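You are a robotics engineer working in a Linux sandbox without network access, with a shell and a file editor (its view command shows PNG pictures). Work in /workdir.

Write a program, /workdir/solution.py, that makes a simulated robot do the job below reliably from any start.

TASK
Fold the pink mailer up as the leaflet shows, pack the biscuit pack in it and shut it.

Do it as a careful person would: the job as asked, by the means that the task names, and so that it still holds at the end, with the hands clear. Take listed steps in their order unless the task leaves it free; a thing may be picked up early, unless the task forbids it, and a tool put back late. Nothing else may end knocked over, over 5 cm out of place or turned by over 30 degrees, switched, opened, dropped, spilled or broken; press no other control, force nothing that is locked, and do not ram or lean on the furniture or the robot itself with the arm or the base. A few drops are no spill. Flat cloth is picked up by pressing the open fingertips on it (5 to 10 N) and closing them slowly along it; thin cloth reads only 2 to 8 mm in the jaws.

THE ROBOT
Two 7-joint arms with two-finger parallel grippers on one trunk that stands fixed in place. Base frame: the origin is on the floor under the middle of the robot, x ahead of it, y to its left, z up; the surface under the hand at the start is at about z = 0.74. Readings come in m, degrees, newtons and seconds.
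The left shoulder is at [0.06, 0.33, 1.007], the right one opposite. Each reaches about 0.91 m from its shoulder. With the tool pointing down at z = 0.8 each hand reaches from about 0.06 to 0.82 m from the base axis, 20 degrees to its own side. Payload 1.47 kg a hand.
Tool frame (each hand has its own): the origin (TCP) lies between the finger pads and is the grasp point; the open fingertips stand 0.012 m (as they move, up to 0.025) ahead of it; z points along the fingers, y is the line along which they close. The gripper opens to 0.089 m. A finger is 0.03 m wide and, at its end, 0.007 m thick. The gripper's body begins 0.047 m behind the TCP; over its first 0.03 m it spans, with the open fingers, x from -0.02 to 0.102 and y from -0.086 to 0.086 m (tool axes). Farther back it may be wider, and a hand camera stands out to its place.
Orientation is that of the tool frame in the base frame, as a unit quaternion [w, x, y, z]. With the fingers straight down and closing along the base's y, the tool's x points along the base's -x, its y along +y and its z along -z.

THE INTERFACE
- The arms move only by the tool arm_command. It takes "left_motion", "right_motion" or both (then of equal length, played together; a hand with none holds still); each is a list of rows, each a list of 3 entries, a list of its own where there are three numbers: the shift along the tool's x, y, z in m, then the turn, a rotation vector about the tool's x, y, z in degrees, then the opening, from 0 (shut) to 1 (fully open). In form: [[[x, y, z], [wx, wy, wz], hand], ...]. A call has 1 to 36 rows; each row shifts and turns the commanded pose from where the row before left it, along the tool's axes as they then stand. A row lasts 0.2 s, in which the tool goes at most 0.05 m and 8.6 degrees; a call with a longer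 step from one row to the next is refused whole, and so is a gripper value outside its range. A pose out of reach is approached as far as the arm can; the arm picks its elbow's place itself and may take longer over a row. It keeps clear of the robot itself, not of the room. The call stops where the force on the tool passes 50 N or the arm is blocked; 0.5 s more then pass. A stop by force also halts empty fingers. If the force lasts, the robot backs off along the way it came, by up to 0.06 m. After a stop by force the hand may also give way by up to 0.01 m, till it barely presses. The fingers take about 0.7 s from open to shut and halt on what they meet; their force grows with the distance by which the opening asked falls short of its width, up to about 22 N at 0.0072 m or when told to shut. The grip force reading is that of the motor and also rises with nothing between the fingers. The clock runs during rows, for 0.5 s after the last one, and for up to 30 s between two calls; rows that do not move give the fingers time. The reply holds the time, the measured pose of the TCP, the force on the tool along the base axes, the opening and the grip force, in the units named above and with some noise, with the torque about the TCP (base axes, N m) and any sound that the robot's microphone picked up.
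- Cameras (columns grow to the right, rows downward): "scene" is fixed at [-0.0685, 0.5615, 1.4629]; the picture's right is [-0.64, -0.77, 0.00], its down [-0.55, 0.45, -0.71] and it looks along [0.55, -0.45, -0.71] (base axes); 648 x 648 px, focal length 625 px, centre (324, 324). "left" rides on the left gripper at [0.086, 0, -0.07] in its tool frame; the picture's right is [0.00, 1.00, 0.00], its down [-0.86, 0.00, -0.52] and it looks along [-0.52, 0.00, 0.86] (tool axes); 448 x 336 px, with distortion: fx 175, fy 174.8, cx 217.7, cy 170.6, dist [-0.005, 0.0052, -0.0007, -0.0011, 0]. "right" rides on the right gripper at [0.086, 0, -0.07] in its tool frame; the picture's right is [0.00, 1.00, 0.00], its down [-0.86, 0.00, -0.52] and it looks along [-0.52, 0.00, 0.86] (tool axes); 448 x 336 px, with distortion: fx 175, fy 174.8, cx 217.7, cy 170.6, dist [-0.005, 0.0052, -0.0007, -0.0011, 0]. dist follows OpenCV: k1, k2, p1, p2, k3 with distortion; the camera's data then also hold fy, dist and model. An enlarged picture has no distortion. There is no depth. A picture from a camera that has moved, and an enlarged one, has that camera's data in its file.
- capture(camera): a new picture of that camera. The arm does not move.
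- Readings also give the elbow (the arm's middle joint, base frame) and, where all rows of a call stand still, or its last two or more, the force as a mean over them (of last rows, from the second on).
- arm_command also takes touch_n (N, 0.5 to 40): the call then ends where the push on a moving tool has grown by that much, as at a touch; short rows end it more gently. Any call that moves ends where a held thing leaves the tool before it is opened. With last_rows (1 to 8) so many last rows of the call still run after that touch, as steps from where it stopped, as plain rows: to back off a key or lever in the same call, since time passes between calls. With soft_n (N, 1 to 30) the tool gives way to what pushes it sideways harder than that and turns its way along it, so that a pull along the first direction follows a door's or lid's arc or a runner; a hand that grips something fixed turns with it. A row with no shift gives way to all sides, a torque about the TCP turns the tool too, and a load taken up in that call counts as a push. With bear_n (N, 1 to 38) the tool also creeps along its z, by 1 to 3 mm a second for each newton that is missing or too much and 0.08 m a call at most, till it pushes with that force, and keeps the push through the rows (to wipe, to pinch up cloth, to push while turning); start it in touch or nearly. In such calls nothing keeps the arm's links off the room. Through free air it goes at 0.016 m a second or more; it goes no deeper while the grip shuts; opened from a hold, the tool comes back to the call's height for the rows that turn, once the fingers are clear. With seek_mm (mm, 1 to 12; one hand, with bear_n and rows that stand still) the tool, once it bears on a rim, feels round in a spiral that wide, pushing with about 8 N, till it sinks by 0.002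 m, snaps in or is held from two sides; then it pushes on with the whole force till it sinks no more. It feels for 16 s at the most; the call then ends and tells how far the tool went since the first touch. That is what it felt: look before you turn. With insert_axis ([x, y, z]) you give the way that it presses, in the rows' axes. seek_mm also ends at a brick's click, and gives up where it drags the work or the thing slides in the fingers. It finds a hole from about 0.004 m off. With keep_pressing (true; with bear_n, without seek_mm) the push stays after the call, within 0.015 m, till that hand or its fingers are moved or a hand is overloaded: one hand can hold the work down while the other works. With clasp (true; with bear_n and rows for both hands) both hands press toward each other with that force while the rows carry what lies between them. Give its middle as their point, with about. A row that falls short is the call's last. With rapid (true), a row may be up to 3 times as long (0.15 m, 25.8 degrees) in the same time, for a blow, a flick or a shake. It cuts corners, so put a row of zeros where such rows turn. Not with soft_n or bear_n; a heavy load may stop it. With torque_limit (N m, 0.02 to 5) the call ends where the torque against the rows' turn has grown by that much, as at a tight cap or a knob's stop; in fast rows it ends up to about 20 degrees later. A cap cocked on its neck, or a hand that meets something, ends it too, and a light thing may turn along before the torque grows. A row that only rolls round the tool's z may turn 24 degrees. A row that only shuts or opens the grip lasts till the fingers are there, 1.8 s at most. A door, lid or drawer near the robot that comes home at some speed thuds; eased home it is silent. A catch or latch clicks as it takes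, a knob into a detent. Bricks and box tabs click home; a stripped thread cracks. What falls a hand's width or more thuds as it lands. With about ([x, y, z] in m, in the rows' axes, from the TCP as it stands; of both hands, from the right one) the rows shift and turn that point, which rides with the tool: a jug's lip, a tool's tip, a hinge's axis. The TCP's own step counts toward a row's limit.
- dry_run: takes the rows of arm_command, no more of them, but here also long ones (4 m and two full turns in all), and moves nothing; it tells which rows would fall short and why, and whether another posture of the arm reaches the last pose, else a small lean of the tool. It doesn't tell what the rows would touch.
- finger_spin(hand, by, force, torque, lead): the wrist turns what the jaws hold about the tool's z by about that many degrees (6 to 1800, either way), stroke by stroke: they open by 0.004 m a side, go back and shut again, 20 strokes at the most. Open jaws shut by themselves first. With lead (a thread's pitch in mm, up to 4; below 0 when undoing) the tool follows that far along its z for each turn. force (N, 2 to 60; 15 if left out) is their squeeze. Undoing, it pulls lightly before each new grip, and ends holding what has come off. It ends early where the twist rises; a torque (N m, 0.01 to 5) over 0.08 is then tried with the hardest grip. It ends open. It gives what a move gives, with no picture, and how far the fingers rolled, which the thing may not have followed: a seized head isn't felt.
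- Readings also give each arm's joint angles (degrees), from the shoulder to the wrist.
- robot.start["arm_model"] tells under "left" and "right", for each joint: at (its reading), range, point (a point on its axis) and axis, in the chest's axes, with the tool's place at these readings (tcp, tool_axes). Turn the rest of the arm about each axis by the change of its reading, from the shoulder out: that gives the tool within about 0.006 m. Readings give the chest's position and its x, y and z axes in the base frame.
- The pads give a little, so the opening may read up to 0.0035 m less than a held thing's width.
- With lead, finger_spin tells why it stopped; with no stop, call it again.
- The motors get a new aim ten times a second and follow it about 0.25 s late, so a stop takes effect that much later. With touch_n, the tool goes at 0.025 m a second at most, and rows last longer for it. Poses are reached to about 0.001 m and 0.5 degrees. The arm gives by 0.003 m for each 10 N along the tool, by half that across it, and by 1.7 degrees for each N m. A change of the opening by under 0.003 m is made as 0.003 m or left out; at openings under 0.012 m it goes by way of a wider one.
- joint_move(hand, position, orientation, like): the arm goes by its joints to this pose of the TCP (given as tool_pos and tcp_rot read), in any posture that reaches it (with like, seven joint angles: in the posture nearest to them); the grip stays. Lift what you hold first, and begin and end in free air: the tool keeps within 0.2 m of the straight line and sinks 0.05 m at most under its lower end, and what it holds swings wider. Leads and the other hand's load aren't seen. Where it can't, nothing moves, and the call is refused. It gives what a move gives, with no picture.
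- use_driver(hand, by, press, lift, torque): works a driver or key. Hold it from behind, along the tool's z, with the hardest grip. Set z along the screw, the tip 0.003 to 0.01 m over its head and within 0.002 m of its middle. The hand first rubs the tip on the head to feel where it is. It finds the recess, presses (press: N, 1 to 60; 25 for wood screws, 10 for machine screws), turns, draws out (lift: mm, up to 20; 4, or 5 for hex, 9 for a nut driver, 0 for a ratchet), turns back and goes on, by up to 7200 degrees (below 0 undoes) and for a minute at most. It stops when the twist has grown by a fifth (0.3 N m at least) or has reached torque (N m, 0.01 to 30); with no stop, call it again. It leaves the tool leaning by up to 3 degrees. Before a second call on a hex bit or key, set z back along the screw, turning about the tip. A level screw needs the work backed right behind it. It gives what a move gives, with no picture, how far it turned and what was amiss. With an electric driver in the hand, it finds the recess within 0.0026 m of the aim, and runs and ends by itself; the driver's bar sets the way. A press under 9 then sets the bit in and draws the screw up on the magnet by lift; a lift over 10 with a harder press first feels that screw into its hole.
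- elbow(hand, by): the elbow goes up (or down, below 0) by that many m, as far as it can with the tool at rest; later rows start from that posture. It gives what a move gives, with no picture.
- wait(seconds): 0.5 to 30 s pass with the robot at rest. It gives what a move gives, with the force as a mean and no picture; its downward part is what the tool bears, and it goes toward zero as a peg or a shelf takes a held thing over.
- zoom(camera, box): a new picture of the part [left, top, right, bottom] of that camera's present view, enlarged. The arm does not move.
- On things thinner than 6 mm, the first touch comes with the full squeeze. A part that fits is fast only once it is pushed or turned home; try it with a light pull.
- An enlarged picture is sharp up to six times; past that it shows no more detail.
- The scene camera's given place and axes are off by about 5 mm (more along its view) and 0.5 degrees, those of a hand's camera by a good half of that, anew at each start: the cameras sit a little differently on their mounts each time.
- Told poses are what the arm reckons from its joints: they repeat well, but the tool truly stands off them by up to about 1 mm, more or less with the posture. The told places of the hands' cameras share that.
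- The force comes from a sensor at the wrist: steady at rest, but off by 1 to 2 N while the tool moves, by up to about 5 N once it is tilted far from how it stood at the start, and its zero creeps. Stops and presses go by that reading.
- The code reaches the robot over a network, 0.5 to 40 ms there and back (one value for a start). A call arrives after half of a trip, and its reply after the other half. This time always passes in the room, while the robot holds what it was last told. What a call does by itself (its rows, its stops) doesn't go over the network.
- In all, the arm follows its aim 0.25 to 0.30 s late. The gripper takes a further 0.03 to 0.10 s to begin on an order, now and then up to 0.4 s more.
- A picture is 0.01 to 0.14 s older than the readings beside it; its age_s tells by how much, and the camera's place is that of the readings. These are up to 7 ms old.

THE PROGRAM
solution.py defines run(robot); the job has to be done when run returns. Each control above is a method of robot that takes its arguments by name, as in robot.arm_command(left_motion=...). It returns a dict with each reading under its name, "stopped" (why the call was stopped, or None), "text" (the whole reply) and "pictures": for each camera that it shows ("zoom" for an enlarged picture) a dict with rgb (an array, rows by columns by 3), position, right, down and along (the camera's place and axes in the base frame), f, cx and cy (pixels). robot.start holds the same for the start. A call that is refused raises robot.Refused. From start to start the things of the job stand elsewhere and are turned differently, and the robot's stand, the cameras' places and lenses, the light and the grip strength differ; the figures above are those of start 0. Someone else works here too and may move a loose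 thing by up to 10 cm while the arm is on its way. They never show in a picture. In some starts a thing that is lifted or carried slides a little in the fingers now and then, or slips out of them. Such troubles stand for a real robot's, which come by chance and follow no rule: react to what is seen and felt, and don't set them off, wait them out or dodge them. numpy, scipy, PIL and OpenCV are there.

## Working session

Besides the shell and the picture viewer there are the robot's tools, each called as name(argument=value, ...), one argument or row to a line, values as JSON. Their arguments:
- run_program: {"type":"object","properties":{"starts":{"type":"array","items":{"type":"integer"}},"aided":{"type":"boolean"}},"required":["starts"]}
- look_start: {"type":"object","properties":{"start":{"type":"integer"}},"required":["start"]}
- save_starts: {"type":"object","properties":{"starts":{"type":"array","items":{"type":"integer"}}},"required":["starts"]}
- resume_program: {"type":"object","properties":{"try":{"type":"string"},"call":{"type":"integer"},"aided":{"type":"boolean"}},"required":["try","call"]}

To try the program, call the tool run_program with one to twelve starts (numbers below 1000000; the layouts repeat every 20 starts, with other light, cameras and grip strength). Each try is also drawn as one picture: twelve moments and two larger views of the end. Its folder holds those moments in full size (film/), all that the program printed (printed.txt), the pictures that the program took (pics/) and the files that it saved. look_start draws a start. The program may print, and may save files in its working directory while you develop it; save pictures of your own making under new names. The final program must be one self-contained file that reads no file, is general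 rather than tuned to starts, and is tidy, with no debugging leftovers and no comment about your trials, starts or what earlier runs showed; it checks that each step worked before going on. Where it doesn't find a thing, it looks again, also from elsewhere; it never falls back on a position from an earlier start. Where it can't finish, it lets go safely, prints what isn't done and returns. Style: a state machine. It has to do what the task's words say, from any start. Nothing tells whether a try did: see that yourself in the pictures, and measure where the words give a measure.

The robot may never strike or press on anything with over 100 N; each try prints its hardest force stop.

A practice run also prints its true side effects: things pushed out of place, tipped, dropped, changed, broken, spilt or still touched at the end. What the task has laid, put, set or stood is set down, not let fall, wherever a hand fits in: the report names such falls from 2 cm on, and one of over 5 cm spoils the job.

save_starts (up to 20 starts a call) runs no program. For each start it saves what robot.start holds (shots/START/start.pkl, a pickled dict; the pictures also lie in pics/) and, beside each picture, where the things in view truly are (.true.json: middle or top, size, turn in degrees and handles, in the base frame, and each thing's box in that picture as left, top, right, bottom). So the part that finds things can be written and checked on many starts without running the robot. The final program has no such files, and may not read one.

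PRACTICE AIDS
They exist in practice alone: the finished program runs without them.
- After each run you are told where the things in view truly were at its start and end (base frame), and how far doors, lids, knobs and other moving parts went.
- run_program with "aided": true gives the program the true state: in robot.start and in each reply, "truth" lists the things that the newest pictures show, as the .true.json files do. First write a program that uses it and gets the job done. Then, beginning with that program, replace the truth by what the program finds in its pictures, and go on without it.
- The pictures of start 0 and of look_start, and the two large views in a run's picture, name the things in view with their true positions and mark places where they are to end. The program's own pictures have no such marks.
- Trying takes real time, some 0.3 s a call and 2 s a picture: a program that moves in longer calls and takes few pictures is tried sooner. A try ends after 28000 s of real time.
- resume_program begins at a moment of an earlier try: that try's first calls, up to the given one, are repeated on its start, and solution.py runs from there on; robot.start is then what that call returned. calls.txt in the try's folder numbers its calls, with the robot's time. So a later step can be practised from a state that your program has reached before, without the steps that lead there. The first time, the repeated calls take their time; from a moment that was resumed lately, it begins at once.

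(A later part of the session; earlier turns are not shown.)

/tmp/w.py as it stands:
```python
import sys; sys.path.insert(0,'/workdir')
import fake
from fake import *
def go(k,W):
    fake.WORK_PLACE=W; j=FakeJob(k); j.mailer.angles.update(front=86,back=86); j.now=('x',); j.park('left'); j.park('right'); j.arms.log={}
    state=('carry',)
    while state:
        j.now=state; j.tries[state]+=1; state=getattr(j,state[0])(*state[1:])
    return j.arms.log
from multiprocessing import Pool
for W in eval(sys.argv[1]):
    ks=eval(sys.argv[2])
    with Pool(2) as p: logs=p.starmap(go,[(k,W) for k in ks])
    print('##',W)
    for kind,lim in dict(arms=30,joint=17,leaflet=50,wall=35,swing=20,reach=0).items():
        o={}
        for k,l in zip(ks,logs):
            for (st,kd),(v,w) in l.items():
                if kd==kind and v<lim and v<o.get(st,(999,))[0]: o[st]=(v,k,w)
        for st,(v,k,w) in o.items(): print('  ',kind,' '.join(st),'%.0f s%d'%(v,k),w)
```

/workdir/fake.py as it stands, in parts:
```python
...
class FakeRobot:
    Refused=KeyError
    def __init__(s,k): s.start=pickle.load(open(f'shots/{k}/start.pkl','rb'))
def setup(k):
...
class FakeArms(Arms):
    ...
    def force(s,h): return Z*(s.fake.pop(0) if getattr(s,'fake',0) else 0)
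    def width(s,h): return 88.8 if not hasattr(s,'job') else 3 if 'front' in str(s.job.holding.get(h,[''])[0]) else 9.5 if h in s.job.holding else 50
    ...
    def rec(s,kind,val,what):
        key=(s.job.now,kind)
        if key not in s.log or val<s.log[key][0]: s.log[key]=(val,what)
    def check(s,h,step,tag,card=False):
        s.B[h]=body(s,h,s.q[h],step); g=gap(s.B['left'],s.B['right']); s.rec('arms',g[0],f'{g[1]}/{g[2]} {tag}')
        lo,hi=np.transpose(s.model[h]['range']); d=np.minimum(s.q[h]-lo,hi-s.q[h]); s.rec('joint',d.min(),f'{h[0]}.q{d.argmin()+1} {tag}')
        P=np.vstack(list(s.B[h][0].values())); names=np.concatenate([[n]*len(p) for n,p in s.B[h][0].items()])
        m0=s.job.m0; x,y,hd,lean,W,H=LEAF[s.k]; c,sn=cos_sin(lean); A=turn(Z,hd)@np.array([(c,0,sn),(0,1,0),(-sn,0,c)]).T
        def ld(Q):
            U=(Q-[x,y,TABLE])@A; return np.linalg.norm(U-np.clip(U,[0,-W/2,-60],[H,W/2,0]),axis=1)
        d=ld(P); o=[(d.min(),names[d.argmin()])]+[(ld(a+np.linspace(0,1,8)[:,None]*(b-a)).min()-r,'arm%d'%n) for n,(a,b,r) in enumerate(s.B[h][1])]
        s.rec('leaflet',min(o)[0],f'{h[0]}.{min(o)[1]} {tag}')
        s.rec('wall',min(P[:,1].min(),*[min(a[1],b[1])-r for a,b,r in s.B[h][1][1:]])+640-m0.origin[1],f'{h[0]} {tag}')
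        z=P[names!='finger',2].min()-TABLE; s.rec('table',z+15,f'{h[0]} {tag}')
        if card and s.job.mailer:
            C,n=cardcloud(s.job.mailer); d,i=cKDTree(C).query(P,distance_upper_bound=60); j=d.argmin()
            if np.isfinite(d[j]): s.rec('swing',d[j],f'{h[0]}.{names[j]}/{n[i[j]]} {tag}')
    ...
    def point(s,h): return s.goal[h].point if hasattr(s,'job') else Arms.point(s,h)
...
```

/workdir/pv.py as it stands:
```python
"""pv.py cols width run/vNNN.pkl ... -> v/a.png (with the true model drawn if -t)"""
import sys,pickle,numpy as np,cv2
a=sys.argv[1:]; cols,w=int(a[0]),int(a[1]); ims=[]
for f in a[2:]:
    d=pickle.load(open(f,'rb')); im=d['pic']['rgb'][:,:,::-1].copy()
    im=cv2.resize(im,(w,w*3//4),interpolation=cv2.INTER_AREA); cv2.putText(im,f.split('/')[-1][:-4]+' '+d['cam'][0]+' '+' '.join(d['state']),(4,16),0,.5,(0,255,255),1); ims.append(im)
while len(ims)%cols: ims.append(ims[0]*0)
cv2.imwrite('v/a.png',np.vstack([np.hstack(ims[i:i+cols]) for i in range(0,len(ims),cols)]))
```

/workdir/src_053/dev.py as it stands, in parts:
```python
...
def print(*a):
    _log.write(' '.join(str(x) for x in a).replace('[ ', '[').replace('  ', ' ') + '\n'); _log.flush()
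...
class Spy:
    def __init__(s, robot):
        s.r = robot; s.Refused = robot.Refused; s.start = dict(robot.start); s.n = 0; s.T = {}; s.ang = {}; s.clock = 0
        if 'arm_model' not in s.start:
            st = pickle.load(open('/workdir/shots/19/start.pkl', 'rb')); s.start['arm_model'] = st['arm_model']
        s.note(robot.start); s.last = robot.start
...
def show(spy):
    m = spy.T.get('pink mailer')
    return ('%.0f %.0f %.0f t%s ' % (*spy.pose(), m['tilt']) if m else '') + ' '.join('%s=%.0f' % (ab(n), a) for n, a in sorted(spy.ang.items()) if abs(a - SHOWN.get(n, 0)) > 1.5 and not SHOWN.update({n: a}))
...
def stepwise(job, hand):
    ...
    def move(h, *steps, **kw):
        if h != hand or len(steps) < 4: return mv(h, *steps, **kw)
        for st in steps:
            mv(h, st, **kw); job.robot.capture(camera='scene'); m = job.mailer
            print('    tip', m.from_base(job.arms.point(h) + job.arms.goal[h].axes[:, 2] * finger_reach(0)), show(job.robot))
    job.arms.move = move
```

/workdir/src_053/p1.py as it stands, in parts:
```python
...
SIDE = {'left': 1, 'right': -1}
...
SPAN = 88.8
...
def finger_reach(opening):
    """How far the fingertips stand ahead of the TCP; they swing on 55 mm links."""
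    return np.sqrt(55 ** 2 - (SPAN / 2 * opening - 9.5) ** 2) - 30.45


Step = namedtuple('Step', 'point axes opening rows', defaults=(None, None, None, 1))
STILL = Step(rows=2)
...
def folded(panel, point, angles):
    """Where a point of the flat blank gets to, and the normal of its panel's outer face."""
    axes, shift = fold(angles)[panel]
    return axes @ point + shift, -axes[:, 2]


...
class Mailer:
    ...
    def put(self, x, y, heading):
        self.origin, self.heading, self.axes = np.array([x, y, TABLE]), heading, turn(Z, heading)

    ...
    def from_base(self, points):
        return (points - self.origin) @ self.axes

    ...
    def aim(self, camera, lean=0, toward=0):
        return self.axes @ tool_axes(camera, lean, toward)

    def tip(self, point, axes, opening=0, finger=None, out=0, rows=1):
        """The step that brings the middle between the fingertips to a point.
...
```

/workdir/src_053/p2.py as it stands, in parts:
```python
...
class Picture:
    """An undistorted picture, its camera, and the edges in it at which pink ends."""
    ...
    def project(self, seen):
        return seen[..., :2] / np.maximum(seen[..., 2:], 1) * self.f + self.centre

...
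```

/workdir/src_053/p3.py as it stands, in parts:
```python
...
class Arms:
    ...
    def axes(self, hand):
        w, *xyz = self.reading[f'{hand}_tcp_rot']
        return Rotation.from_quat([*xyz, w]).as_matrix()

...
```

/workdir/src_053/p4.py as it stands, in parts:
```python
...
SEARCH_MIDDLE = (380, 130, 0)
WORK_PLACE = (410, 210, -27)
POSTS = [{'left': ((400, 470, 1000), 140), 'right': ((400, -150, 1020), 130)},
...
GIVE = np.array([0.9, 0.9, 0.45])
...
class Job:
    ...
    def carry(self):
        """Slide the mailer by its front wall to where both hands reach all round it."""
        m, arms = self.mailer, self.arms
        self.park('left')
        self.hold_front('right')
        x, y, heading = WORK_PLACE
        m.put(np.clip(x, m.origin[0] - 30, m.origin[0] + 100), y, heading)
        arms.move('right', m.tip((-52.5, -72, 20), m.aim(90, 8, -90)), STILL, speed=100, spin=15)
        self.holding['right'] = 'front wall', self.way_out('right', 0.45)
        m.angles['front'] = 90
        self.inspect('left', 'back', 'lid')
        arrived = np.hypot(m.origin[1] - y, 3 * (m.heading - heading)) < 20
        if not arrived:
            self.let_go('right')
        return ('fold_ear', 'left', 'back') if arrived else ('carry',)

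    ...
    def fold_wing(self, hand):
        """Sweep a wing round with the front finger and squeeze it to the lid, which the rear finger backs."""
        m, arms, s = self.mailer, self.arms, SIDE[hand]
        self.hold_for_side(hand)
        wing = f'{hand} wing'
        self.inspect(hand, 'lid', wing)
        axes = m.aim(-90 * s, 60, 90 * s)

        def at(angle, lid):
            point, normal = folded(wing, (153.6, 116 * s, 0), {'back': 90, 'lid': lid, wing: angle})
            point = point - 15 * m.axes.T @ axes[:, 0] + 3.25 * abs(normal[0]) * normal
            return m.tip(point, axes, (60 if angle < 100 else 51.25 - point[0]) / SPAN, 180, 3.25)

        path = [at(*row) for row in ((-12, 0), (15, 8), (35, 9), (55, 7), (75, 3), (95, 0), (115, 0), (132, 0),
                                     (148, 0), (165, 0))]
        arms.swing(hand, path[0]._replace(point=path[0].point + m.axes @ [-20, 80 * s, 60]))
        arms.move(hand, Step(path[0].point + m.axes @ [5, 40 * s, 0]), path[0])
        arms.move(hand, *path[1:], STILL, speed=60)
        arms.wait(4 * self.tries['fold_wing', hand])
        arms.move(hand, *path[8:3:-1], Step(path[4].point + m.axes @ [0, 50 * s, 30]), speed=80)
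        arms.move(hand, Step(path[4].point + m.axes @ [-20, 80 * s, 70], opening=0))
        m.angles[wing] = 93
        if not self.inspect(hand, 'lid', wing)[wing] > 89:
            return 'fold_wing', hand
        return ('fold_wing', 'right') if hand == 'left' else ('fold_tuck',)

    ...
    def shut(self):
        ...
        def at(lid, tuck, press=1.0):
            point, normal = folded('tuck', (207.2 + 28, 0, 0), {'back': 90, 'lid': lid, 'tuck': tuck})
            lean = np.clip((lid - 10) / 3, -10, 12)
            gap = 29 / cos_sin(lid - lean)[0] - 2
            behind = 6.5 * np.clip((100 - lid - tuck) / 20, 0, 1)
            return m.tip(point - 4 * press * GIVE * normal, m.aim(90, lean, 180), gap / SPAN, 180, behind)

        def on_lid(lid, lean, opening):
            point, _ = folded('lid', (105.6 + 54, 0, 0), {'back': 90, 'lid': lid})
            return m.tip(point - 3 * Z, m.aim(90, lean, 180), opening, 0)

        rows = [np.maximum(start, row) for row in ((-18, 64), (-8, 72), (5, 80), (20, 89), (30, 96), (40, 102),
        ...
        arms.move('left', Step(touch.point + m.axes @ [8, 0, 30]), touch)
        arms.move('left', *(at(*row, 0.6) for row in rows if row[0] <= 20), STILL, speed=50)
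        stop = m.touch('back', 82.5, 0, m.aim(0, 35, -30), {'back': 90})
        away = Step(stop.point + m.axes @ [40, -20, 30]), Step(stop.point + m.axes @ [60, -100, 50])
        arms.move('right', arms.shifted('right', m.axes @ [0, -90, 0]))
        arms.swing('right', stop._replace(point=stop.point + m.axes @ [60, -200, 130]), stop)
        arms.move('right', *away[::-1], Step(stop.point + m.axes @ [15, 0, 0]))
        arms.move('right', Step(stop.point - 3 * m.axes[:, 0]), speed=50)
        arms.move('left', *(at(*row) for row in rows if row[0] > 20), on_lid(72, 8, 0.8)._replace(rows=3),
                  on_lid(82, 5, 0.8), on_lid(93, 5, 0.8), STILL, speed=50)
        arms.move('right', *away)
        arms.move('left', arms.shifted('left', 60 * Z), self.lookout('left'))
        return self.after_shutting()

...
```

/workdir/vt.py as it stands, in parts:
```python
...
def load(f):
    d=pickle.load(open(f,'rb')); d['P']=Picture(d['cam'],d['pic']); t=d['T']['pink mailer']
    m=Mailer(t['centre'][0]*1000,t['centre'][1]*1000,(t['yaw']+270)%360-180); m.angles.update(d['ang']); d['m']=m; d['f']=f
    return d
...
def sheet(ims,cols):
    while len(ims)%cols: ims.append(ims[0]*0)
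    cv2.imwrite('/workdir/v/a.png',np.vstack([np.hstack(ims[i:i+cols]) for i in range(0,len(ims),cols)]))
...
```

```bash
cd /workdir && cat runs/054*/log.txt | cut -c1-200; python pv.py 2 648 $(ls runs/054*/v*.pkl | tail -2)
```

```text
== fold_wing left call 181 t=381
Traceback (most recent call last):
 File "solution.py", line 1530, in run
  job.run(state, lost=not st)
  ~~~~~~~^^^^^^^^^^^^^^^^^^^^
 File "solution.py", line 781, in run
  state = getattr(self, state[0])(*state[1:])
 File "solution.py", line 1513, in g
  return f(self, *a)
 File "solution.py", line 1319, in fold_wing
  self.inspect(hand, 'lid', wing)
  ~~~~~~~~~~~~^^^^^^^^^^^^^^^^^^^
 File "solution.py", line 908, in inspect
  return self.look([hand], *creases)
      ~~~~~~~~~^^^^^^^^^^^^^^^^^^
 File "solution.py", line 899, in look
  return self.eyes.measure(self.mailer, hands, creases)
      ~~~~~~~~~~~~~~~~~^^^^^^^^^^^^^^^^^^^^^^^^^^^^^
 File "solution.py", line 1499, in measure
  try: got = Eyes.measure(s, m, hands, creases)
        ~~~~~~~~~~~~^^^^^^^^^^^^^^^^^^^^^^
 File "solution.py", line 567, in measure
  fit = Fit([self.view(camera, mailer.corners()) for camera in cameras], mailer, self.seats)
        ~~~~~~~~~^^^^^^^^^^^^^^^^^^^^^^^^^^
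 File "solution.py", line 540, in view
  return Picture(camera, self.robot.zoom(camera=camera, box=box.astype(int).tolist())['pictures']['zoom'])
              ~~~~~~~~~~~~~~~^^^^^^^^^^^^^^^^^^^^^^^^^^^^^^^^^^^^^^^^^^^^^
 File "solution.py", line 1472, in call
  pickle.dump(dict(pic=pic, cam=kw['camera'], now=getattr(s, 'now', {}), T=dict(s.T), ang=dict(s.ang), state=STATE[0], tag=TAG[0], reading={k: v for k, v in s.last.items() if k.startswith(('left', 'ri
  ~~~~~~~~~~~^^^^^^^^^^^^^^^^^^^^^^^^^^^^^^^^^^^^^^^^^^^^^^^^^^^^^^^^^^^^^^^^^^^^^^^^^^^^^^^^^^^^^^^^^^^^^^^^^^^^^^^^^^^^^^^^^^^^^^^^^^^^^^^^^^^^^^^^^^^^^^^^^^^^^^^^^^^^^^^^^^^^^^^^^^^^^^^^^^^^^^^^^^^
AttributeError: Can't get local object 'Spy.__getattr__.<locals>.call'

end t=381 411 208 -27 t0 B=89 F=90 LBE=90 LFE=90 LI=98 LO=90 LT=81 RBE=90 RFE=90 RI=100 RO=90 RT=81Traceback (most recent call last):
  File "/workdir/pv.py", line 5, in <module>
    d=pickle.load(open(f,'rb')); im=d['pic']['rgb'][:,:,::-1].copy()
EOFError: Ran out of input
```

View /workdir/v/a.png

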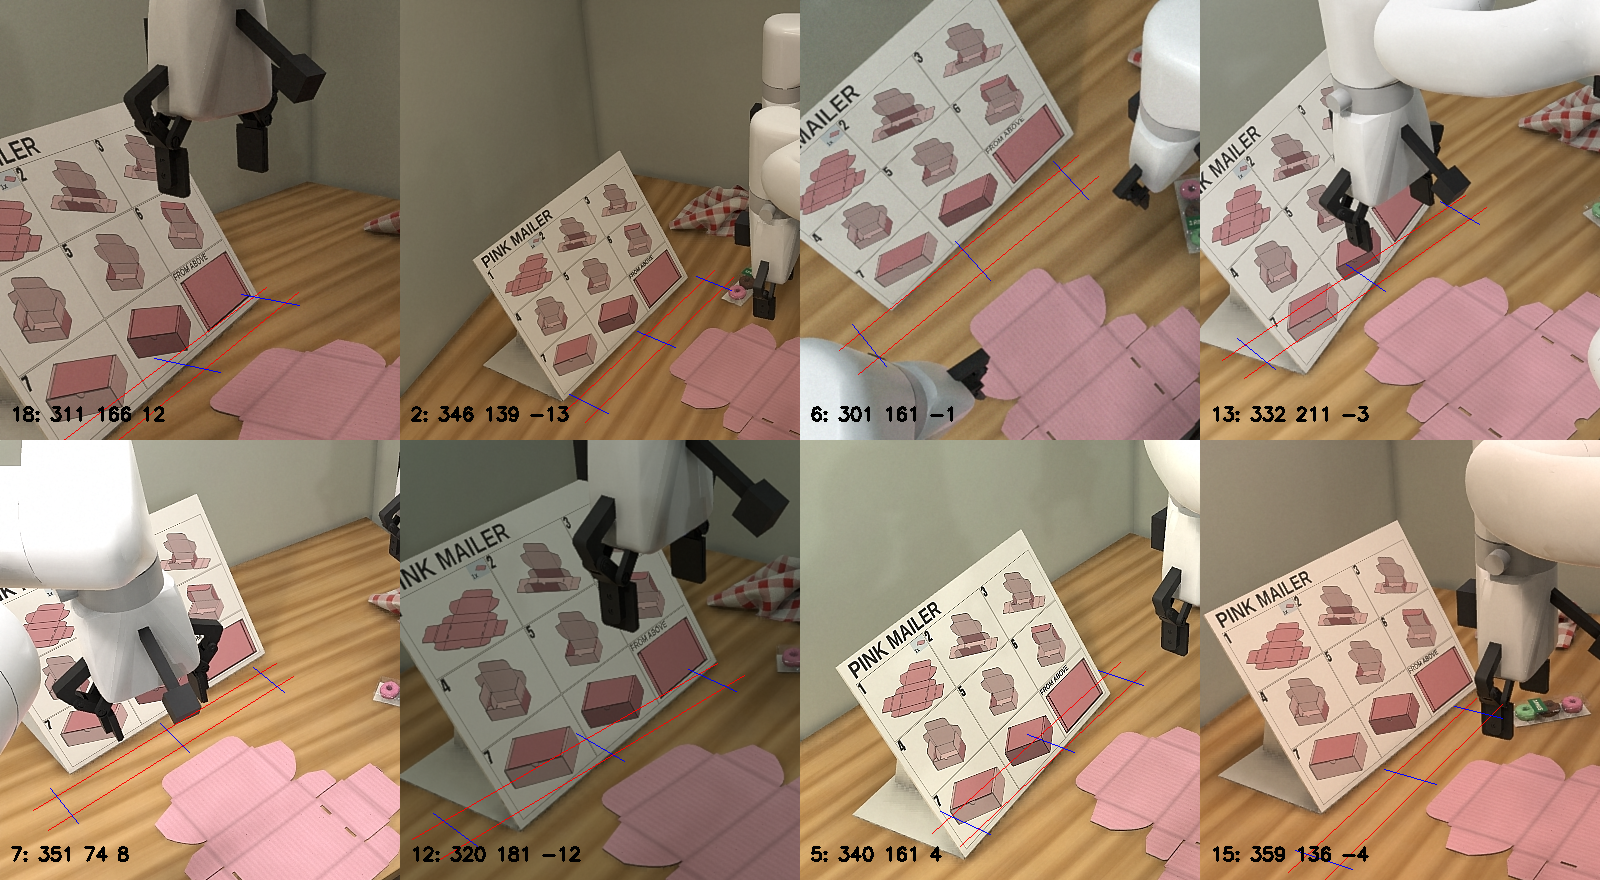

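```bash
cd /workdir && sed -i 's/s.n = 0; s.T = {};/s.n = 0; s.now = {}; s.T = {};/' src/dev.py && ./B 'RESUME="/workdir/runs/053_start38/s181.pkl"' '
def HOOK(job):
    a=job.arms; play=a.play
    def p(tr,**k):
        s=play(tr,**k); m=job.mailer; r=a.reading
        print("   goal",m.from_base(a.goal["left"].point),"at",m.from_base(a.point("left")),"F",a.force("left"),"q",np.round(r["left_joint angles"]),"el",r["left_elbow"])
        job.robot.capture(camera="scene")
        if s or job.robot.n>186: raise SystemExit
        return s
    a.play=p'
```

```text
(no output)
```

resume_program(
  try="053_start38",
  call=181,
  aided=true,
)

```text
start 38: the program ran to its end; ended at 391 s after 6 calls; force stops 0; side effects: mailer right side is still touched; mailer right inner is still touched; picture: runs/055_start38/film.png
truly, at the start (base frame, m): pink mailer middle [0.311, 0.166, 0.741], turned -78.0 degrees; biscuit pack middle [0.491, -0.173, 0.75], turned 25.0 degrees; pink mailer inside top [0.315, 0.167, 0.743], turned -78.0 degrees; pink mailer right inner wall middle [0.35, -0.009, 0.741], turned to 0.0 degrees (shut 90.0, open 0.0); pink mailer right back ear middle [0.411, 0.073, 0.741], turned to 0.0 degrees (shut 90.0, open 0.0); pink mailer right wall top middle [0.343, 0.02, 0.741], turned to 0.0 degrees (shut 90.0, open 0.0); pink mailer right lid wing middle [0.486, 0.102, 0.741], turned to 0.0 degrees (shut 90.0, open 0.0); pink mailer right outer wall middle [0.337, 0.049, 0.741], turned to -0.0 degrees (shut 90.0, open 0.0); pink mailer left lid wing middle [0.443, 0.299, 0.741], turned to 0.0 degrees (shut 90.0, open 0.0); pink mailer left back ear middle [0.362, 0.293, 0.741], turned to 0.0 degrees (shut 90.0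, open 0.0); pink mailer lid middle [0.464, 0.2, 0.741], turned to -0.0 degrees (shut 90.0, open 0.0); pink mailer right front ear middle [0.26, 0.04, 0.741], turned to -0.0 degrees (shut 90.0, open 0.0); pink mailer left wall top middle [0.279, 0.313, 0.741], turned to 0.0 degrees (shut 90.0, open 0.0); pink mailer left inner wall middle [0.272, 0.341, 0.741], turned to 0.0 degrees (shut 90.0, open 0.0); pink mailer left outer wall middle [0.285, 0.284, 0.741], turned to -0.0 degrees (shut 90.0, open 0.0); pink mailer tuck flap middle [0.536, 0.216, 0.741], turned to -0.0 degrees (shut 90.0, open 0.0)
truly, at the end (base frame, m): pink mailer middle [0.411, 0.208, 0.742], turned -117.0 degrees; biscuit pack middle [0.491, -0.173, 0.75], turned 25.0 degrees; pink mailer inside top [0.414, 0.207, 0.743], turned -117.0 degrees; pink mailer right front ear middle [0.343, 0.142, 0.767], turned to 89.5 degrees (shut 90.0, open 0.0); pink mailer right wall top middle [0.369, 0.128, 0.795], turned to 80.9 degrees (shut 90.0, open 0.0); pink mailer right inner wall middle [0.371, 0.131, 0.77], turned to 99.5 degrees (shut 90.0, open 0.0); pink mailer right outer wall middle [0.368, 0.125, 0.768], turned to 89.7 degrees (shut 90.0, open 0.0); pink mailer left lid wing middle [0.505, 0.273, 0.846], turned to 0.0 degrees (shut 90.0, open 0.0); pink mailer right back ear middle [0.396, 0.115, 0.767], turned to 89.5 degrees (shut 90.0, open 0.0); pink mailer front wall middle [0.364, 0.233, 0.768], turned to 89.9 degrees (shut 90.0, open 0.0); pink mailer right lid wing middle [0.413, 0.094, 0.846], turned to 0.2 degrees (shut 90.0, open 0.0); pink mailer left wall top middle [0.452, 0.289, 0.795], turned to 80.6 degrees (shut 90.0, open 0.0); pink mailer back wall middle [0.458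, 0.184, 0.768], turned to 89.3 degrees (shut 90.0, open 0.0); pink mailer left outer wall middle [0.454, 0.291, 0.768], turned to 89.5 degrees (shut 90.0, open 0.0); pink mailer left inner wall middle [0.45, 0.285, 0.77], turned to 98.5 degrees (shut 90.0, open 0.0); pink mailer lid middle [0.459, 0.183, 0.845], turned to -0.6 degrees (shut 90.0, open 0.0)
truly, parts that move: pink mailer right inner wall turns from 90 (shut) to 0 (open) degrees: 0 at the start, 0 to 99.5 on the way, 99.5 at the end; pink mailer right back ear turns from 90 (shut) to 0 (open) degrees: 0 at the start, 0 to 89.5 on the way, 89.5 at the end; pink mailer right wall top turns from 90 (shut) to 0 (open) degrees: 0 at the start, 0 to 80.9 on the way, 80.9 at the end; pink mailer right lid wing turns from 90 (shut) to 0 (open) degrees: 0 at the start, 0 to 0.2 on the way, 0.2 at the end; pink mailer right outer wall turns from 90 (shut) to 0 (open) degrees: -0 at the start, -0 to 89.7 on the way, 89.7 at the end; pink mailer left lid wing turns from 90 (shut) to 0 (open) degrees: 0 at the start, 0 to 0 on the way, 0 at the end; pink mailer left back ear turns from 90 (shut) to 0 (open) degrees: 0 at the start, 0 to 0 on the way, 0 at the end; pink mailer lid turns from 90 (shut) to 0 (open) degrees: -0 at the start, -0.6 to -0 on the way, -0.6 at the end
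```

```bash
cd /workdir && cat runs/055*/log.txt | cut -c1-200 | head -20; python pv.py 2 648 $(ls runs/055*/v*.pkl | tail -2)
```

```text
== fold_wing left call 181 t=381
 look 182 411 208 -27 e[-0.1 0.2 -0.4] 1002/187 L=-1+0 LW=0+0
  goal [77.4 219.6 159.9] at [77.9 220.2 160. ] F [-0.4 0.3 -0.1] q [-27.  52.  9.  64.  33. 110. -137.] el [0.2981, 0.441, 1.1469]
  goal [97.4 139.6 99.9] at [97.1 139.4 99.6] F [-0.3 -0.1 -0.7] q [-20.  47.  8.  83.  36.  95. -142.] el [0.2958, 0.41, 1.1699]
end t=392 411 208 -27 t0 B=89 F=90 LBE=90 LFE=90 LI=98 LO=90 LT=81 RBE=90 RFE=90 RI=100 RO=90 RT=81
```

View /workdir/v/a.png

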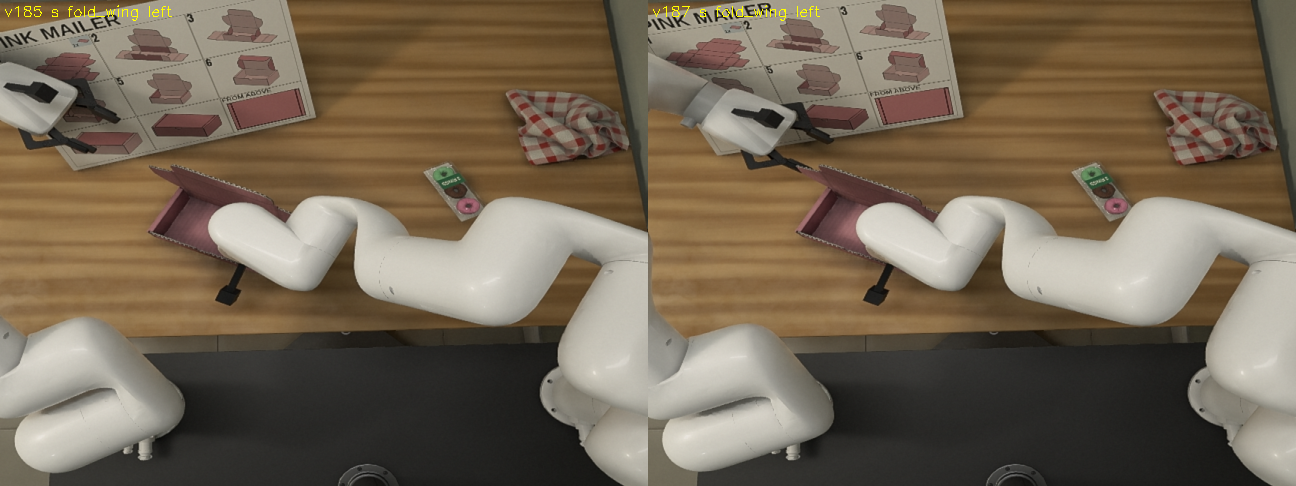

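```bash
cd /workdir && python -c "
import pickle,numpy as np
st=pickle.load(open('shots/18/start.pkl','rb')); print(np.round(st['arm_model']['left']['range']).tolist())"; sed -n 182,187p runs/053_start38/calls.txt
```

```text
[[-175.0, 175.0], [-116.0, 118.0], [-175.0, 175.0], [-3.0, 181.0], [-175.0, 175.0], [-95.0, 178.0], [-175.0, 175.0]]
182 381.8 s zoom
183 389.4 s joint_move
184 390.6 s arm_command
185 391.8 s arm_command
186 393.9 s arm_command
187 399.5 s joint_move
```

```bash
cd /workdir && export OMP_NUM_THREADS=1 && python - <<'E'
s=open('fake.py').read()
i=s.index("        s.rec('wall'"); j=s.index("        z=P[names")
s=s[:i]+'''        o=min([(P[:,1].min(),'hand')]+[(min(a[1],b[1])-r,'arm%d x%.0f z%.0f'%(n,*(a if a[1]<b[1] else b)[[0,2]])) for n,(a,b,r) in enumerate(s.B[h][1]) if n])
        s.rec('wall',o[0]+640-m0.origin[1],f'{h[0]}.{o[1]} q{s.q[h]} {tag}')
'''+s[j:]
open('fake.py','w').write(s)
E
time python /tmp/w.py "[(390,205,-25)]" "[18,13]"; grep -n "" src/p4.py | sed -n '440,453p;650,656p'
```

```text
## (390, 205, -25)
   arms raise_side right 22 s18 l.box/r.knuckle raise_side:517<go:-735
   arms raise_side left 26 s18 l.knuckle/r.body raise_side:517<go:-735
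   joint fold_ear right back 16 s18 r.q4 SW fold_ear:450<go:-735 1.0
   joint raise_side left 17 s13 l.q7 raise_side:517<go:-735
   joint roll_side left 13 s13 l.q7 roll_and_press:553<roll_side:528
   joint fold_wing right 15 s18 r.q4 fold_wing:591<go:-735
   joint shut 15 s13 l.q4 shut:658<go:-735
   leaflet fold_ear left back 33 s13 l.body fold_ear:451<go:-735
   leaflet fold_wing left 21 s18 l.body fold_wing:587<go:-735
   wall carry 24 s13 r.arm1 x33 z1303 q[ 36. -17.  -0. 129.   1.  66. -85.] SW pinch:116<hold_front:136 0.2
   wall fold_ear right back 14 s13 r.arm1 x28 z1302 q[  43.  -19.    0.  165.    1.  -15. -113.] SW fold_ear:450<go:-735 1.0
   wall shut 16 s13 r.arm1 x39 z1303 q[  53.  -17.   -0.  132.   -0.   65. -102.] shut:654<go:-735
440:        if wall == 'back':
441:            axes, u, top = m.aim(180, 48, 112 * s), 66.5, 167
442:        else:
443:            axes, u, top = m.aim(180, 30 * (s > 0), 90 * s), -65.5, 163
444:
445:        def at(angle):
446:            return m.touch(ear, u, s * (126 + 0.16 * max(0, 30 - angle)), axes, {**m.angles, ear: angle})
447:
448:        start = at(-28)
449:        aside = start.point + m.axes @ [0, 45 * s * (wall == 'back'), 30]
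450:        arms.swing(hand, start._replace(point=aside + m.axes @ [10, 30 * s, 150]), start)
451:        arms.move(hand, Step(aside), start)
452:        arms.move(hand, *map(at, (0, 25, 50, 75, 100, 120, 140, top)), STILL, speed=80)
453:        arms.wait(3 * self.tries['fold_ear', hand, wall])
650:        arms.move('left', Step(touch.point + m.axes @ [8, 0, 30]), touch)
651:        arms.move('left', *(at(*row, 0.6) for row in rows if row[0] <= 20), STILL, speed=50)
652:        stop = m.touch('back', 82.5, 0, m.aim(0, 35, -30), {'back': 90})
653:        away = Step(stop.point + m.axes @ [40, -20, 30]), Step(stop.point + m.axes @ [60, -100, 50])
654:        arms.move('right', arms.shifted('right', m.axes @ [0, -90, 0]))
655:        arms.swing('right', stop._replace(point=stop.point + m.axes @ [60, -200, 130]), stop)
656:        arms.move('right', *away[::-1], Step(stop.point + m.axes @ [15, 0, 0]))
real	0m10.145s
user	0m19.752s
sys	0m0.051s
```

```bash
cd /workdir && export OMP_NUM_THREADS=1 && cat > /tmp/t.py <<'E'
exec(open('/workdir/vt.py').read())
def top(pics):
    X0,Y0=np.meshgrid(np.arange(1200,-100,-4.),np.arange(700,-800,-4.),indexing='ij'); out=np.zeros(X0.shape+(3,),np.uint8)
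    for p in pics:
        S=(np.dstack([X0,Y0,X0*0+740])-p.place)@p.axes; q=p.project(S).astype(np.float32); ok=(S[...,2]>50)&(q>0).all(2)&(q<p.size-1).all(2)
        if p.camera in SIDE: ok&=S[...,1]/S[...,2]<.45
        im=cv2.remap(p.rgb[:,:,::-1],q,None,cv2.INTER_LINEAR); out[ok]=im[ok]
    for y in (-400,-500,-600): cv2.line(out,(int((700-y)/4),0),(int((700-y)/4),400),(0,0,255),1)
    for x in (200,300): cv2.line(out,(0,int((1200-x)/4)),(400,int((1200-x)/4)),(255,0,0),1)
    return out
ims=[]
for k in (13,19,0,12,18,3,1,8):
    st=pickle.load(open(f'shots/{k}/start.pkl','rb')); im=top([Picture(c,st['pictures'][c]) for c in ('left','right','scene')]); cv2.putText(im,str(k),(5,20),0,.7,(255,255,255),2); ims.append(im)
sheet(ims,4)
E
python /tmp/t.py
```

```text
(no output)
```

View /workdir/v/a.png

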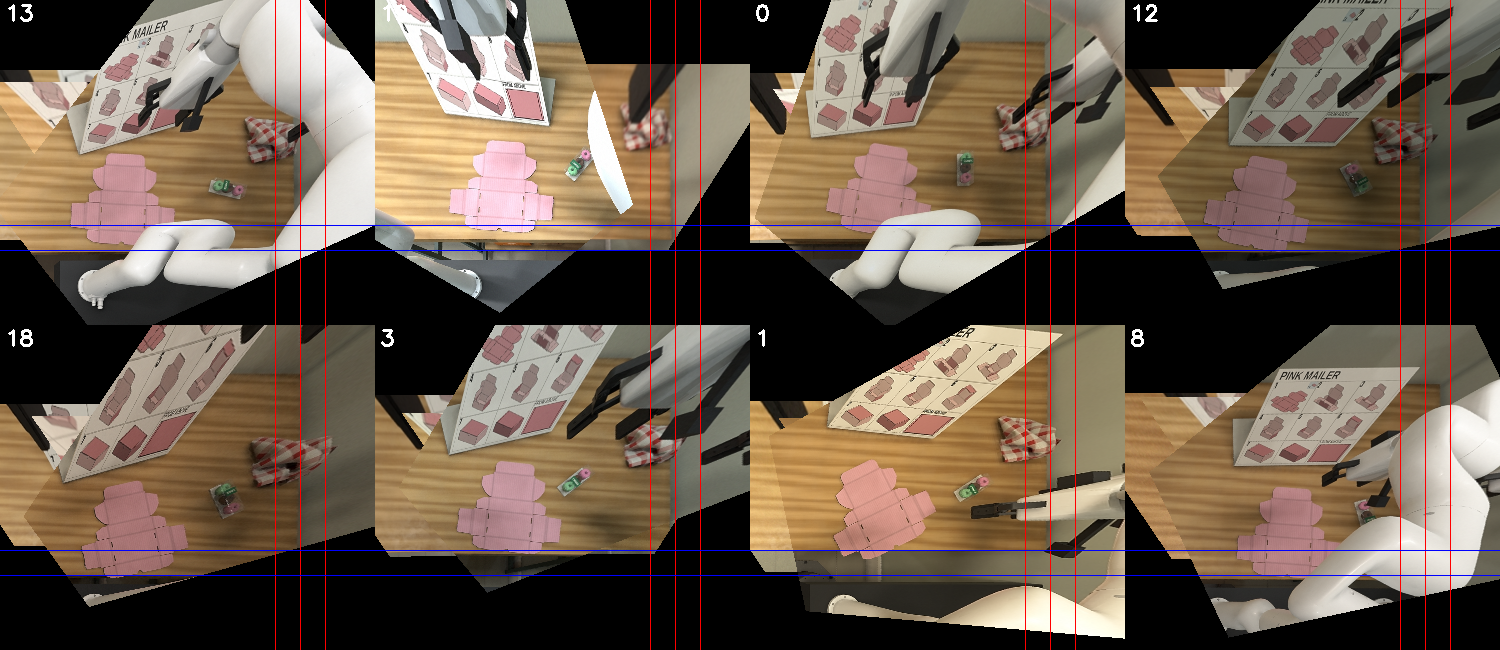

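```bash
cd /workdir && export OMP_NUM_THREADS=1 && sed -i 's/o\[0\]+640-m0.origin\[1\]/o[0]+478/' fake.py && python - <<'E'
s=open('src/p4.py').read()
def sub(old,new,cnt=1):
    global s
    assert s.count(old)==cnt,(old,s.count(old))
    s=s.replace(old,new)
sub("WORK_PLACE = (410, 210, -27)","WORK_PLACE = (390, 205, -26)")
sub("m.put(np.clip(x, m.origin[0] - 30, m.origin[0] + 100), y, heading)","m.put(max(x, m.origin[0] - 10), y, heading)")
sub("[0, 45 * s * (wall == 'back'), 30]","[0, 25 * s * (wall == 'back'), 40]")
sub("point=aside + m.axes @ [10, 30 * s, 150]","point=aside + m.axes @ [10, 45 * s, 150]")
sub("path[0].point + m.axes @ [-20, 80 * s, 60]","path[0].point + m.axes @ [-20, 75 * s, 100]")
sub("Step(path[0].point + m.axes @ [5, 40 * s, 0])","Step(path[0].point + m.axes @ [4, 15 * s, 45])")
open('src/p4.py','w').write(s)
E
sed -i 's/swing=20/swing=28/' /tmp/w.py; time python /tmp/w.py "[(390,205,-26)]" "[18,13,5,8,12,0,3,1]"
```

```text
## (390, 205, -26)
   arms raise_side right 22 s18 l.box/r.knuckle raise_side:517<go:-735
   arms raise_side left 26 s18 l.knuckle/r.body raise_side:517<go:-735
   joint fold_ear right back 16 s5 r.q4 SW fold_ear:450<go:-735 1.0
   joint roll_side left 14 s13 l.q7 roll_and_press:553<roll_side:528
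   joint fold_wing right 14 s5 r.q4 fold_wing:591<go:-735
   joint shut 15 s0 l.q4 shut:658<go:-735
   leaflet fold_ear left back 37 s13 l.body fold_ear:451<go:-735
   leaflet fold_wing left 22 s13 l.body fold_wing:587<go:-735
   wall carry -48 s8 r.arm1 x-50 z1244 q[ 52. -47.  -0. 162.   5.  59. -37.] SW pinch:116<hold_front:136 1.0
real	0m42.829s
user	1m24.659s
sys	0m0.088s
```

```bash
cd /workdir && sed -i 's/o\[0\]+478/o[0]-min(-478,m0.origin[1]-600)/' fake.py && python - <<'E'
s=open('/workdir/src/dev.py').read()
s=s.replace("print('    tip', m.from_base(job.arms.point(h) + job.arms.goal[h].axes[:, 2] * finger_reach(0)), show(job.robot))","print('    tip', m.from_base(job.arms.point(h) + job.arms.goal[h].axes[:, 2] * finger_reach(0)), 'w%.0f' % job.arms.width(h), *[(m.axes.T @ job.arms.force(x)).round() for x in SIDE], show(job.robot))")
open('/workdir/src/dev.py','w').write(s)
E
./B 'RESUME="/workdir/runs/053_start38/s262.pkl"' 'HOOK=lambda job: stepwise(job,"left")' 'STOP_AT=lambda s,j: j.robot.n>270'
```

```text
(no output)
```

resume_program(
  try="053_start38",
  call=262,
  aided=true,
)

```text
start 38: the program ran to its end; ended at 609 s after 47 calls; force stops 0; side effects: none; picture: runs/056_start38/film.png
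truly, at the start (base frame, m): pink mailer middle [0.311, 0.166, 0.741], turned -78.0 degrees; biscuit pack middle [0.491, -0.173, 0.75], turned 25.0 degrees; pink mailer inside top [0.315, 0.167, 0.743], turned -78.0 degrees; pink mailer right inner wall middle [0.35, -0.009, 0.741], turned to 0.0 degrees (shut 90.0, open 0.0); pink mailer right back ear middle [0.411, 0.073, 0.741], turned to 0.0 degrees (shut 90.0, open 0.0); pink mailer right wall top middle [0.343, 0.02, 0.741], turned to 0.0 degrees (shut 90.0, open 0.0); pink mailer right lid wing middle [0.486, 0.102, 0.741], turned to 0.0 degrees (shut 90.0, open 0.0); pink mailer right outer wall middle [0.337, 0.049, 0.741], turned to -0.0 degrees (shut 90.0, open 0.0); pink mailer left lid wing middle [0.443, 0.299, 0.741], turned to 0.0 degrees (shut 90.0, open 0.0); pink mailer left back ear middle [0.362, 0.293, 0.741], turned to 0.0 degrees (shut 90.0, open 0.0); pink mailer lid middle [0.464, 0.2, 0.741], turned to -0.0 degrees (shut 90.0, open 0.0); pink mailer right front ear middle [0.26, 0.04, 0.741], turned to -0.0 degrees (shut 90.0, open 0.0); pink mailer left wall top middle [0.279, 0.313, 0.741], turned to 0.0 degrees (shut 90.0, open 0.0); pink mailer left inner wall middle [0.272, 0.341, 0.741], turned to 0.0 degrees (shut 90.0, open 0.0); pink mailer left outer wall middle [0.285, 0.284, 0.741], turned to -0.0 degrees (shut 90.0, open 0.0); pink mailer tuck flap middle [0.536, 0.216, 0.741], turned to -0.0 degrees (shut 90.0, open 0.0)
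truly, at the end (base frame, m): pink mailer middle [0.409, 0.209, 0.741], turned -116.0 degrees; biscuit pack middle [0.403, 0.217, 0.753], turned 61.0 degrees; pink mailer inside top [0.412, 0.207, 0.743], turned -116.0 degrees; pink mailer left lid wing middle [0.444, 0.281, 0.814], turned to 96.1 degrees (shut 90.0, open 0.0); pink mailer right lid wing middle [0.373, 0.137, 0.814], turned to 94.0 degrees (shut 90.0, open 0.0); pink mailer left wall top middle [0.448, 0.29, 0.795], turned to 81.4 degrees (shut 90.0, open 0.0); pink mailer right wall top middle [0.369, 0.128, 0.795], turned to 81.7 degrees (shut 90.0, open 0.0); pink mailer tuck flap middle [0.366, 0.23, 0.853], turned to 61.5 degrees (shut 90.0, open 0.0); pink mailer lid middle [0.42, 0.204, 0.828], turned to 48.2 degrees (shut 90.0, open 0.0); pink mailer left outer wall middle [0.45, 0.293, 0.768], turned to 89.5 degrees (shut 90.0, open 0.0); pink mailer right outer wall middle [0.368, 0.125, 0.768], turned to 89.5 degrees (shut 90.0, open 0.0); pink mailer right inner wall middle [0.371, 0.131, 0.769], turned to 97.4 degrees (shut 90.0, open 0.0); pink mailer right front ear middle [0.343, 0.141, 0.766], turned to 89.5 degrees (shut 90.0, open 0.0); pink mailer back wall middle [0.456, 0.186, 0.768], turned to 91.1 degrees (shut 90.0, open 0.0); pink mailer front wall middle [0.362, 0.232, 0.768], turned to 90.5 degrees (shut 90.0, open 0.0); mailer leaflet middle [0.733, 0.275, 0.873], turned -80.0 degrees
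truly, parts that move: pink mailer right inner wall turns from 90 (shut) to 0 (open) degrees: 0 at the start, 0 to 99.5 on the way, 97.4 at the end; pink mailer right back ear turns from 90 (shut) to 0 (open) degrees: 0 at the start, 0 to 89.4 on the way, 89.4 at the end; pink mailer right wall top turns from 90 (shut) to 0 (open) degrees: 0 at the start, 0 to 81.7 on the way, 81.7 at the end; pink mailer right lid wing turns from 90 (shut) to 0 (open) degrees: 0 at the start, 0 to 162.1 on the way, 94 at the end; pink mailer right outer wall turns from 90 (shut) to 0 (open) degrees: -0 at the start, -0 to 90.4 on the way, 89.5 at the end; pink mailer left lid wing turns from 90 (shut) to 0 (open) degrees: 0 at the start, 0 to 161.8 on the way, 96.1 at the end; pink mailer left back ear turns from 90 (shut) to 0 (open) degrees: 0 at the start, 0 to 89.5 on the way, 89.5 at the end; pink mailer lid turns from 90 (shut) to 0 (open) degrees: -0 at the start, -48.2 to 84.5 on the way, 48.2 at the end
```

```bash
cd /workdir && cat runs/056*/log.txt | cut -c1-200 | head -40
```

```text
== shut call 262 t=565
 look 265 413 204 -25 e[0.5 -0.5 -0.1] 2127/556 L=-25-2 T=55+2
  tip [83.6  0.2 169. ] w28 [1. -0. 0.] [-0. 1. -0.] 412 205 -25 t0 B=90 F=89 LBE=90 LFE=89 LI=98 LO=90 LT=81 LW=96 L=-16 RBE=89 RFE=89 RI=98 RO=90 RT=82 RW=94 T=56
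  tip [61.  0.2 167.2] w28 [1. -1. 2.] [-0. 1. -0.] 411 205 -25 t0 L=-7 T=66
  tip [34.2  0.1 159.7] w28 [0. -1. 3.] [-0. 1. -0.] 411 205 -25 t0 L=6 T=76
  tip [ 5.5  0.5 144.4] w28 [-1. -1. 4.] [-0. 0. -0.] 412 205 -25 t0 L=23 T=85
  tip [ 5.5  0.5 144.3] w28 [-1. -1. 4.] [-0. 0. -0.] 412 205 -25 t0 
  tip [-5.4  0.2 130.4] w28 [-3. -1. 6.] [2. 1. -0.] 412 205 -25 t0 L=32 T=99
  tip [-14.9  0.6 115.1] w32 [-4. -0. 5.] [2. 1. 0.] 412 205 -25 t0 L=43 T=106
  tip [-18.2  0.1 98. ] w36 [-3. -0. 3.] [3. 1. 0.] 412 205 -25 t0 L=47 T=114
  tip [-16.2  0.2 86.9] w41 [-3. -2. 6.] [3. 1. 0.] 412 205 -25 t0 L=50 T=120
  tip [-14.5  0.2 76.7] w48 [-3. -1. 7.] [3. 1. 0.] 412 205 -25 t0 L=54
  tip [-13.7  0.8 69. ] w54 [-3. -1. 8.] [3. 1. -0.] 412 205 -25 t0 L=59
  tip [-31.7  0.9 60.7] w72 [1. -1. 4.] [-0. 1. -0.] 406 208 -25 t0 L=66 T=87
  tip [-35.5  0.5 53.8] w71 [-0. 1. 3.] [-0. 1. -0.] 406 208 -25 t0 L=79 T=67
  tip [-32.7  0.6 47.6] w73 [2. -2. 10.] [-0. 1. -0.] 406 208 -25 t0 L=84 T=58
  tip [-32.7  0.6 47.6] w73 [2. -2. 10.] [-0. 1. 0.] 406 208 -25 t0 
 STOP 304 stopped in row 2 (left hand): the held thing left the tool; the commanded pose is now the measured one
 look 309 409 209 -26 e[0.6 -0. -0.2] 2537/208 L=48-0 T=62+1
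== shut call 309 t=609
end t=609 409 209 -26 t0 L=48 T=62
```

```bash
cd /workdir && python - <<'E'
s=open('src/p4.py').read()
def sub(old,new,cnt=1):
    global s
    assert s.count(old)==cnt,(old,s.count(old))
    s=s.replace(old,new)
sub("""            return m.tip(point - 4 * press * GIVE * normal, m.aim(90, lean, 180), gap / SPAN, 180, behind)
""","""            point = point - press * (4 * GIVE * normal + np.clip((lid - 35) / 5, 0, 6) * Z)
            return m.tip(point, m.aim(90, lean, 180), gap / SPAN, 180, behind)
""")
sub("""            point, _ = folded('lid', (105.6 + 54, 0, 0), {'back': 90, 'lid': lid})
            return m.tip(point - 3 * Z, m.aim(90, lean, 180), opening, 0)
""","""            point, _ = folded('lid', (105.6 + radius, 0, 0), {'back': 90, 'lid': lid})
            return m.tip(point - 4 * Z, m.aim(90, lean, 180), 0.8, 0, rows=3)
""")
sub("def on_lid(lid, lean, opening):","def on_lid(lid, radius, lean):")
sub("""on_lid(72, 8, 0.8)._replace(rows=3),
                  on_lid(82, 5, 0.8), on_lid(93, 5, 0.8), STILL, speed=50)""","""STILL,
                  on_lid(73, 48, 8), on_lid(82, 52, 5), on_lid(93, 54, 5), STILL, speed=50)""")
open('src/p4.py','w').write(s)
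E
./B 'RESUME="/workdir/runs/053_start38/s262.pkl"' 'HOOK=lambda job: stepwise(job,"left")' 'STOP_AT=lambda s,j: j.robot.n>270'
```

```text
(no output)
```

resume_program(
  try="053_start38",
  call=262,
  aided=true,
)

```text
start 38: the program ran to its end; ended at 618 s after 50 calls; force stops 0; side effects: none; picture: runs/057_start38/film.png
truly, at the start (base frame, m): pink mailer middle [0.311, 0.166, 0.741], turned -78.0 degrees; biscuit pack middle [0.491, -0.173, 0.75], turned 25.0 degrees; pink mailer inside top [0.315, 0.167, 0.743], turned -78.0 degrees; pink mailer right inner wall middle [0.35, -0.009, 0.741], turned to 0.0 degrees (shut 90.0, open 0.0); pink mailer right back ear middle [0.411, 0.073, 0.741], turned to 0.0 degrees (shut 90.0, open 0.0); pink mailer right wall top middle [0.343, 0.02, 0.741], turned to 0.0 degrees (shut 90.0, open 0.0); pink mailer right lid wing middle [0.486, 0.102, 0.741], turned to 0.0 degrees (shut 90.0, open 0.0); pink mailer right outer wall middle [0.337, 0.049, 0.741], turned to -0.0 degrees (shut 90.0, open 0.0); pink mailer left lid wing middle [0.443, 0.299, 0.741], turned to 0.0 degrees (shut 90.0, open 0.0); pink mailer left back ear middle [0.362, 0.293, 0.741], turned to 0.0 degrees (shut 90.0, open 0.0); pink mailer lid middle [0.464, 0.2, 0.741], turned to -0.0 degrees (shut 90.0, open 0.0); pink mailer right front ear middle [0.26, 0.04, 0.741], turned to -0.0 degrees (shut 90.0, open 0.0); pink mailer left wall top middle [0.279, 0.313, 0.741], turned to 0.0 degrees (shut 90.0, open 0.0); pink mailer left inner wall middle [0.272, 0.341, 0.741], turned to 0.0 degrees (shut 90.0, open 0.0); pink mailer left outer wall middle [0.285, 0.284, 0.741], turned to -0.0 degrees (shut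 90.0, open 0.0); pink mailer tuck flap middle [0.536, 0.216, 0.741], turned to -0.0 degrees (shut 90.0, open 0.0)
truly, at the end (base frame, m): pink mailer middle [0.407, 0.207, 0.741], turned -116.0 degrees; biscuit pack middle [0.403, 0.214, 0.753], turned 61.0 degrees; pink mailer inside top [0.41, 0.205, 0.743], turned -116.0 degrees; pink mailer left wall top middle [0.446, 0.288, 0.795], turned to 81.4 degrees (shut 90.0, open 0.0); pink mailer left front ear middle [0.419, 0.301, 0.767], turned to 89.4 degrees (shut 90.0, open 0.0); pink mailer left outer wall middle [0.447, 0.291, 0.768], turned to 89.5 degrees (shut 90.0, open 0.0); pink mailer left inner wall middle [0.444, 0.285, 0.77], turned to 97.7 degrees (shut 90.0, open 0.0); pink mailer left lid wing middle [0.442, 0.279, 0.773], turned to 96.2 degrees (shut 90.0, open 0.0); pink mailer lid middle [0.407, 0.207, 0.792], turned to 91.2 degrees (shut 90.0, open 0.0); pink mailer front wall middle [0.359, 0.23, 0.768], turned to 89.0 degrees (shut 90.0, open 0.0); pink mailer tuck flap middle [0.362, 0.228, 0.767], turned to 88.4 degrees (shut 90.0, open 0.0); pink mailer right wall top middle [0.368, 0.125, 0.795], turned to 81.7 degrees (shut 90.0, open 0.0); pink mailer right back ear middle [0.394, 0.113, 0.766], turned to 89.5 degrees (shut 90.0, open 0.0); pink mailer back wall middle [0.454, 0.184, 0.768], turned to 91.4 degrees (shut 90.0, open 0.0); pink mailer right outer wall middle [0.366, 0.122, 0.768], turned to 89.5 degrees (shut 90.0, open 0.0); pink mailer right inner wall middle [0.37, 0.129, 0.769], turned to 97.4 degrees (shut 90.0, open 0.0)
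truly, parts that move: pink mailer right inner wall turns from 90 (shut) to 0 (open) degrees: 0 at the start, 0 to 97.5 on the way, 97.4 at the end; pink mailer right back ear turns from 90 (shut) to 0 (open) degrees: 0 at the start, 0 to 89.5 on the way, 89.5 at the end; pink mailer right wall top turns from 90 (shut) to 0 (open) degrees: 0 at the start, 0 to 81.7 on the way, 81.7 at the end; pink mailer right lid wing turns from 90 (shut) to 0 (open) degrees: 0 at the start, 0 to 94.1 on the way, 94.1 at the end; pink mailer right outer wall turns from 90 (shut) to 0 (open) degrees: -0 at the start, -0 to 89.5 on the way, 89.5 at the end; pink mailer left lid wing turns from 90 (shut) to 0 (open) degrees: 0 at the start, 0 to 96.2 on the way, 96.2 at the end; pink mailer left back ear turns from 90 (shut) to 0 (open) degrees: 0 at the start, 0 to 89.5 on the way, 89.5 at the end; pink mailer lid turns from 90 (shut) to 0 (open) degrees: -0 at the start, -25.4 to 91.2 on the way, 91.2 at the end
```

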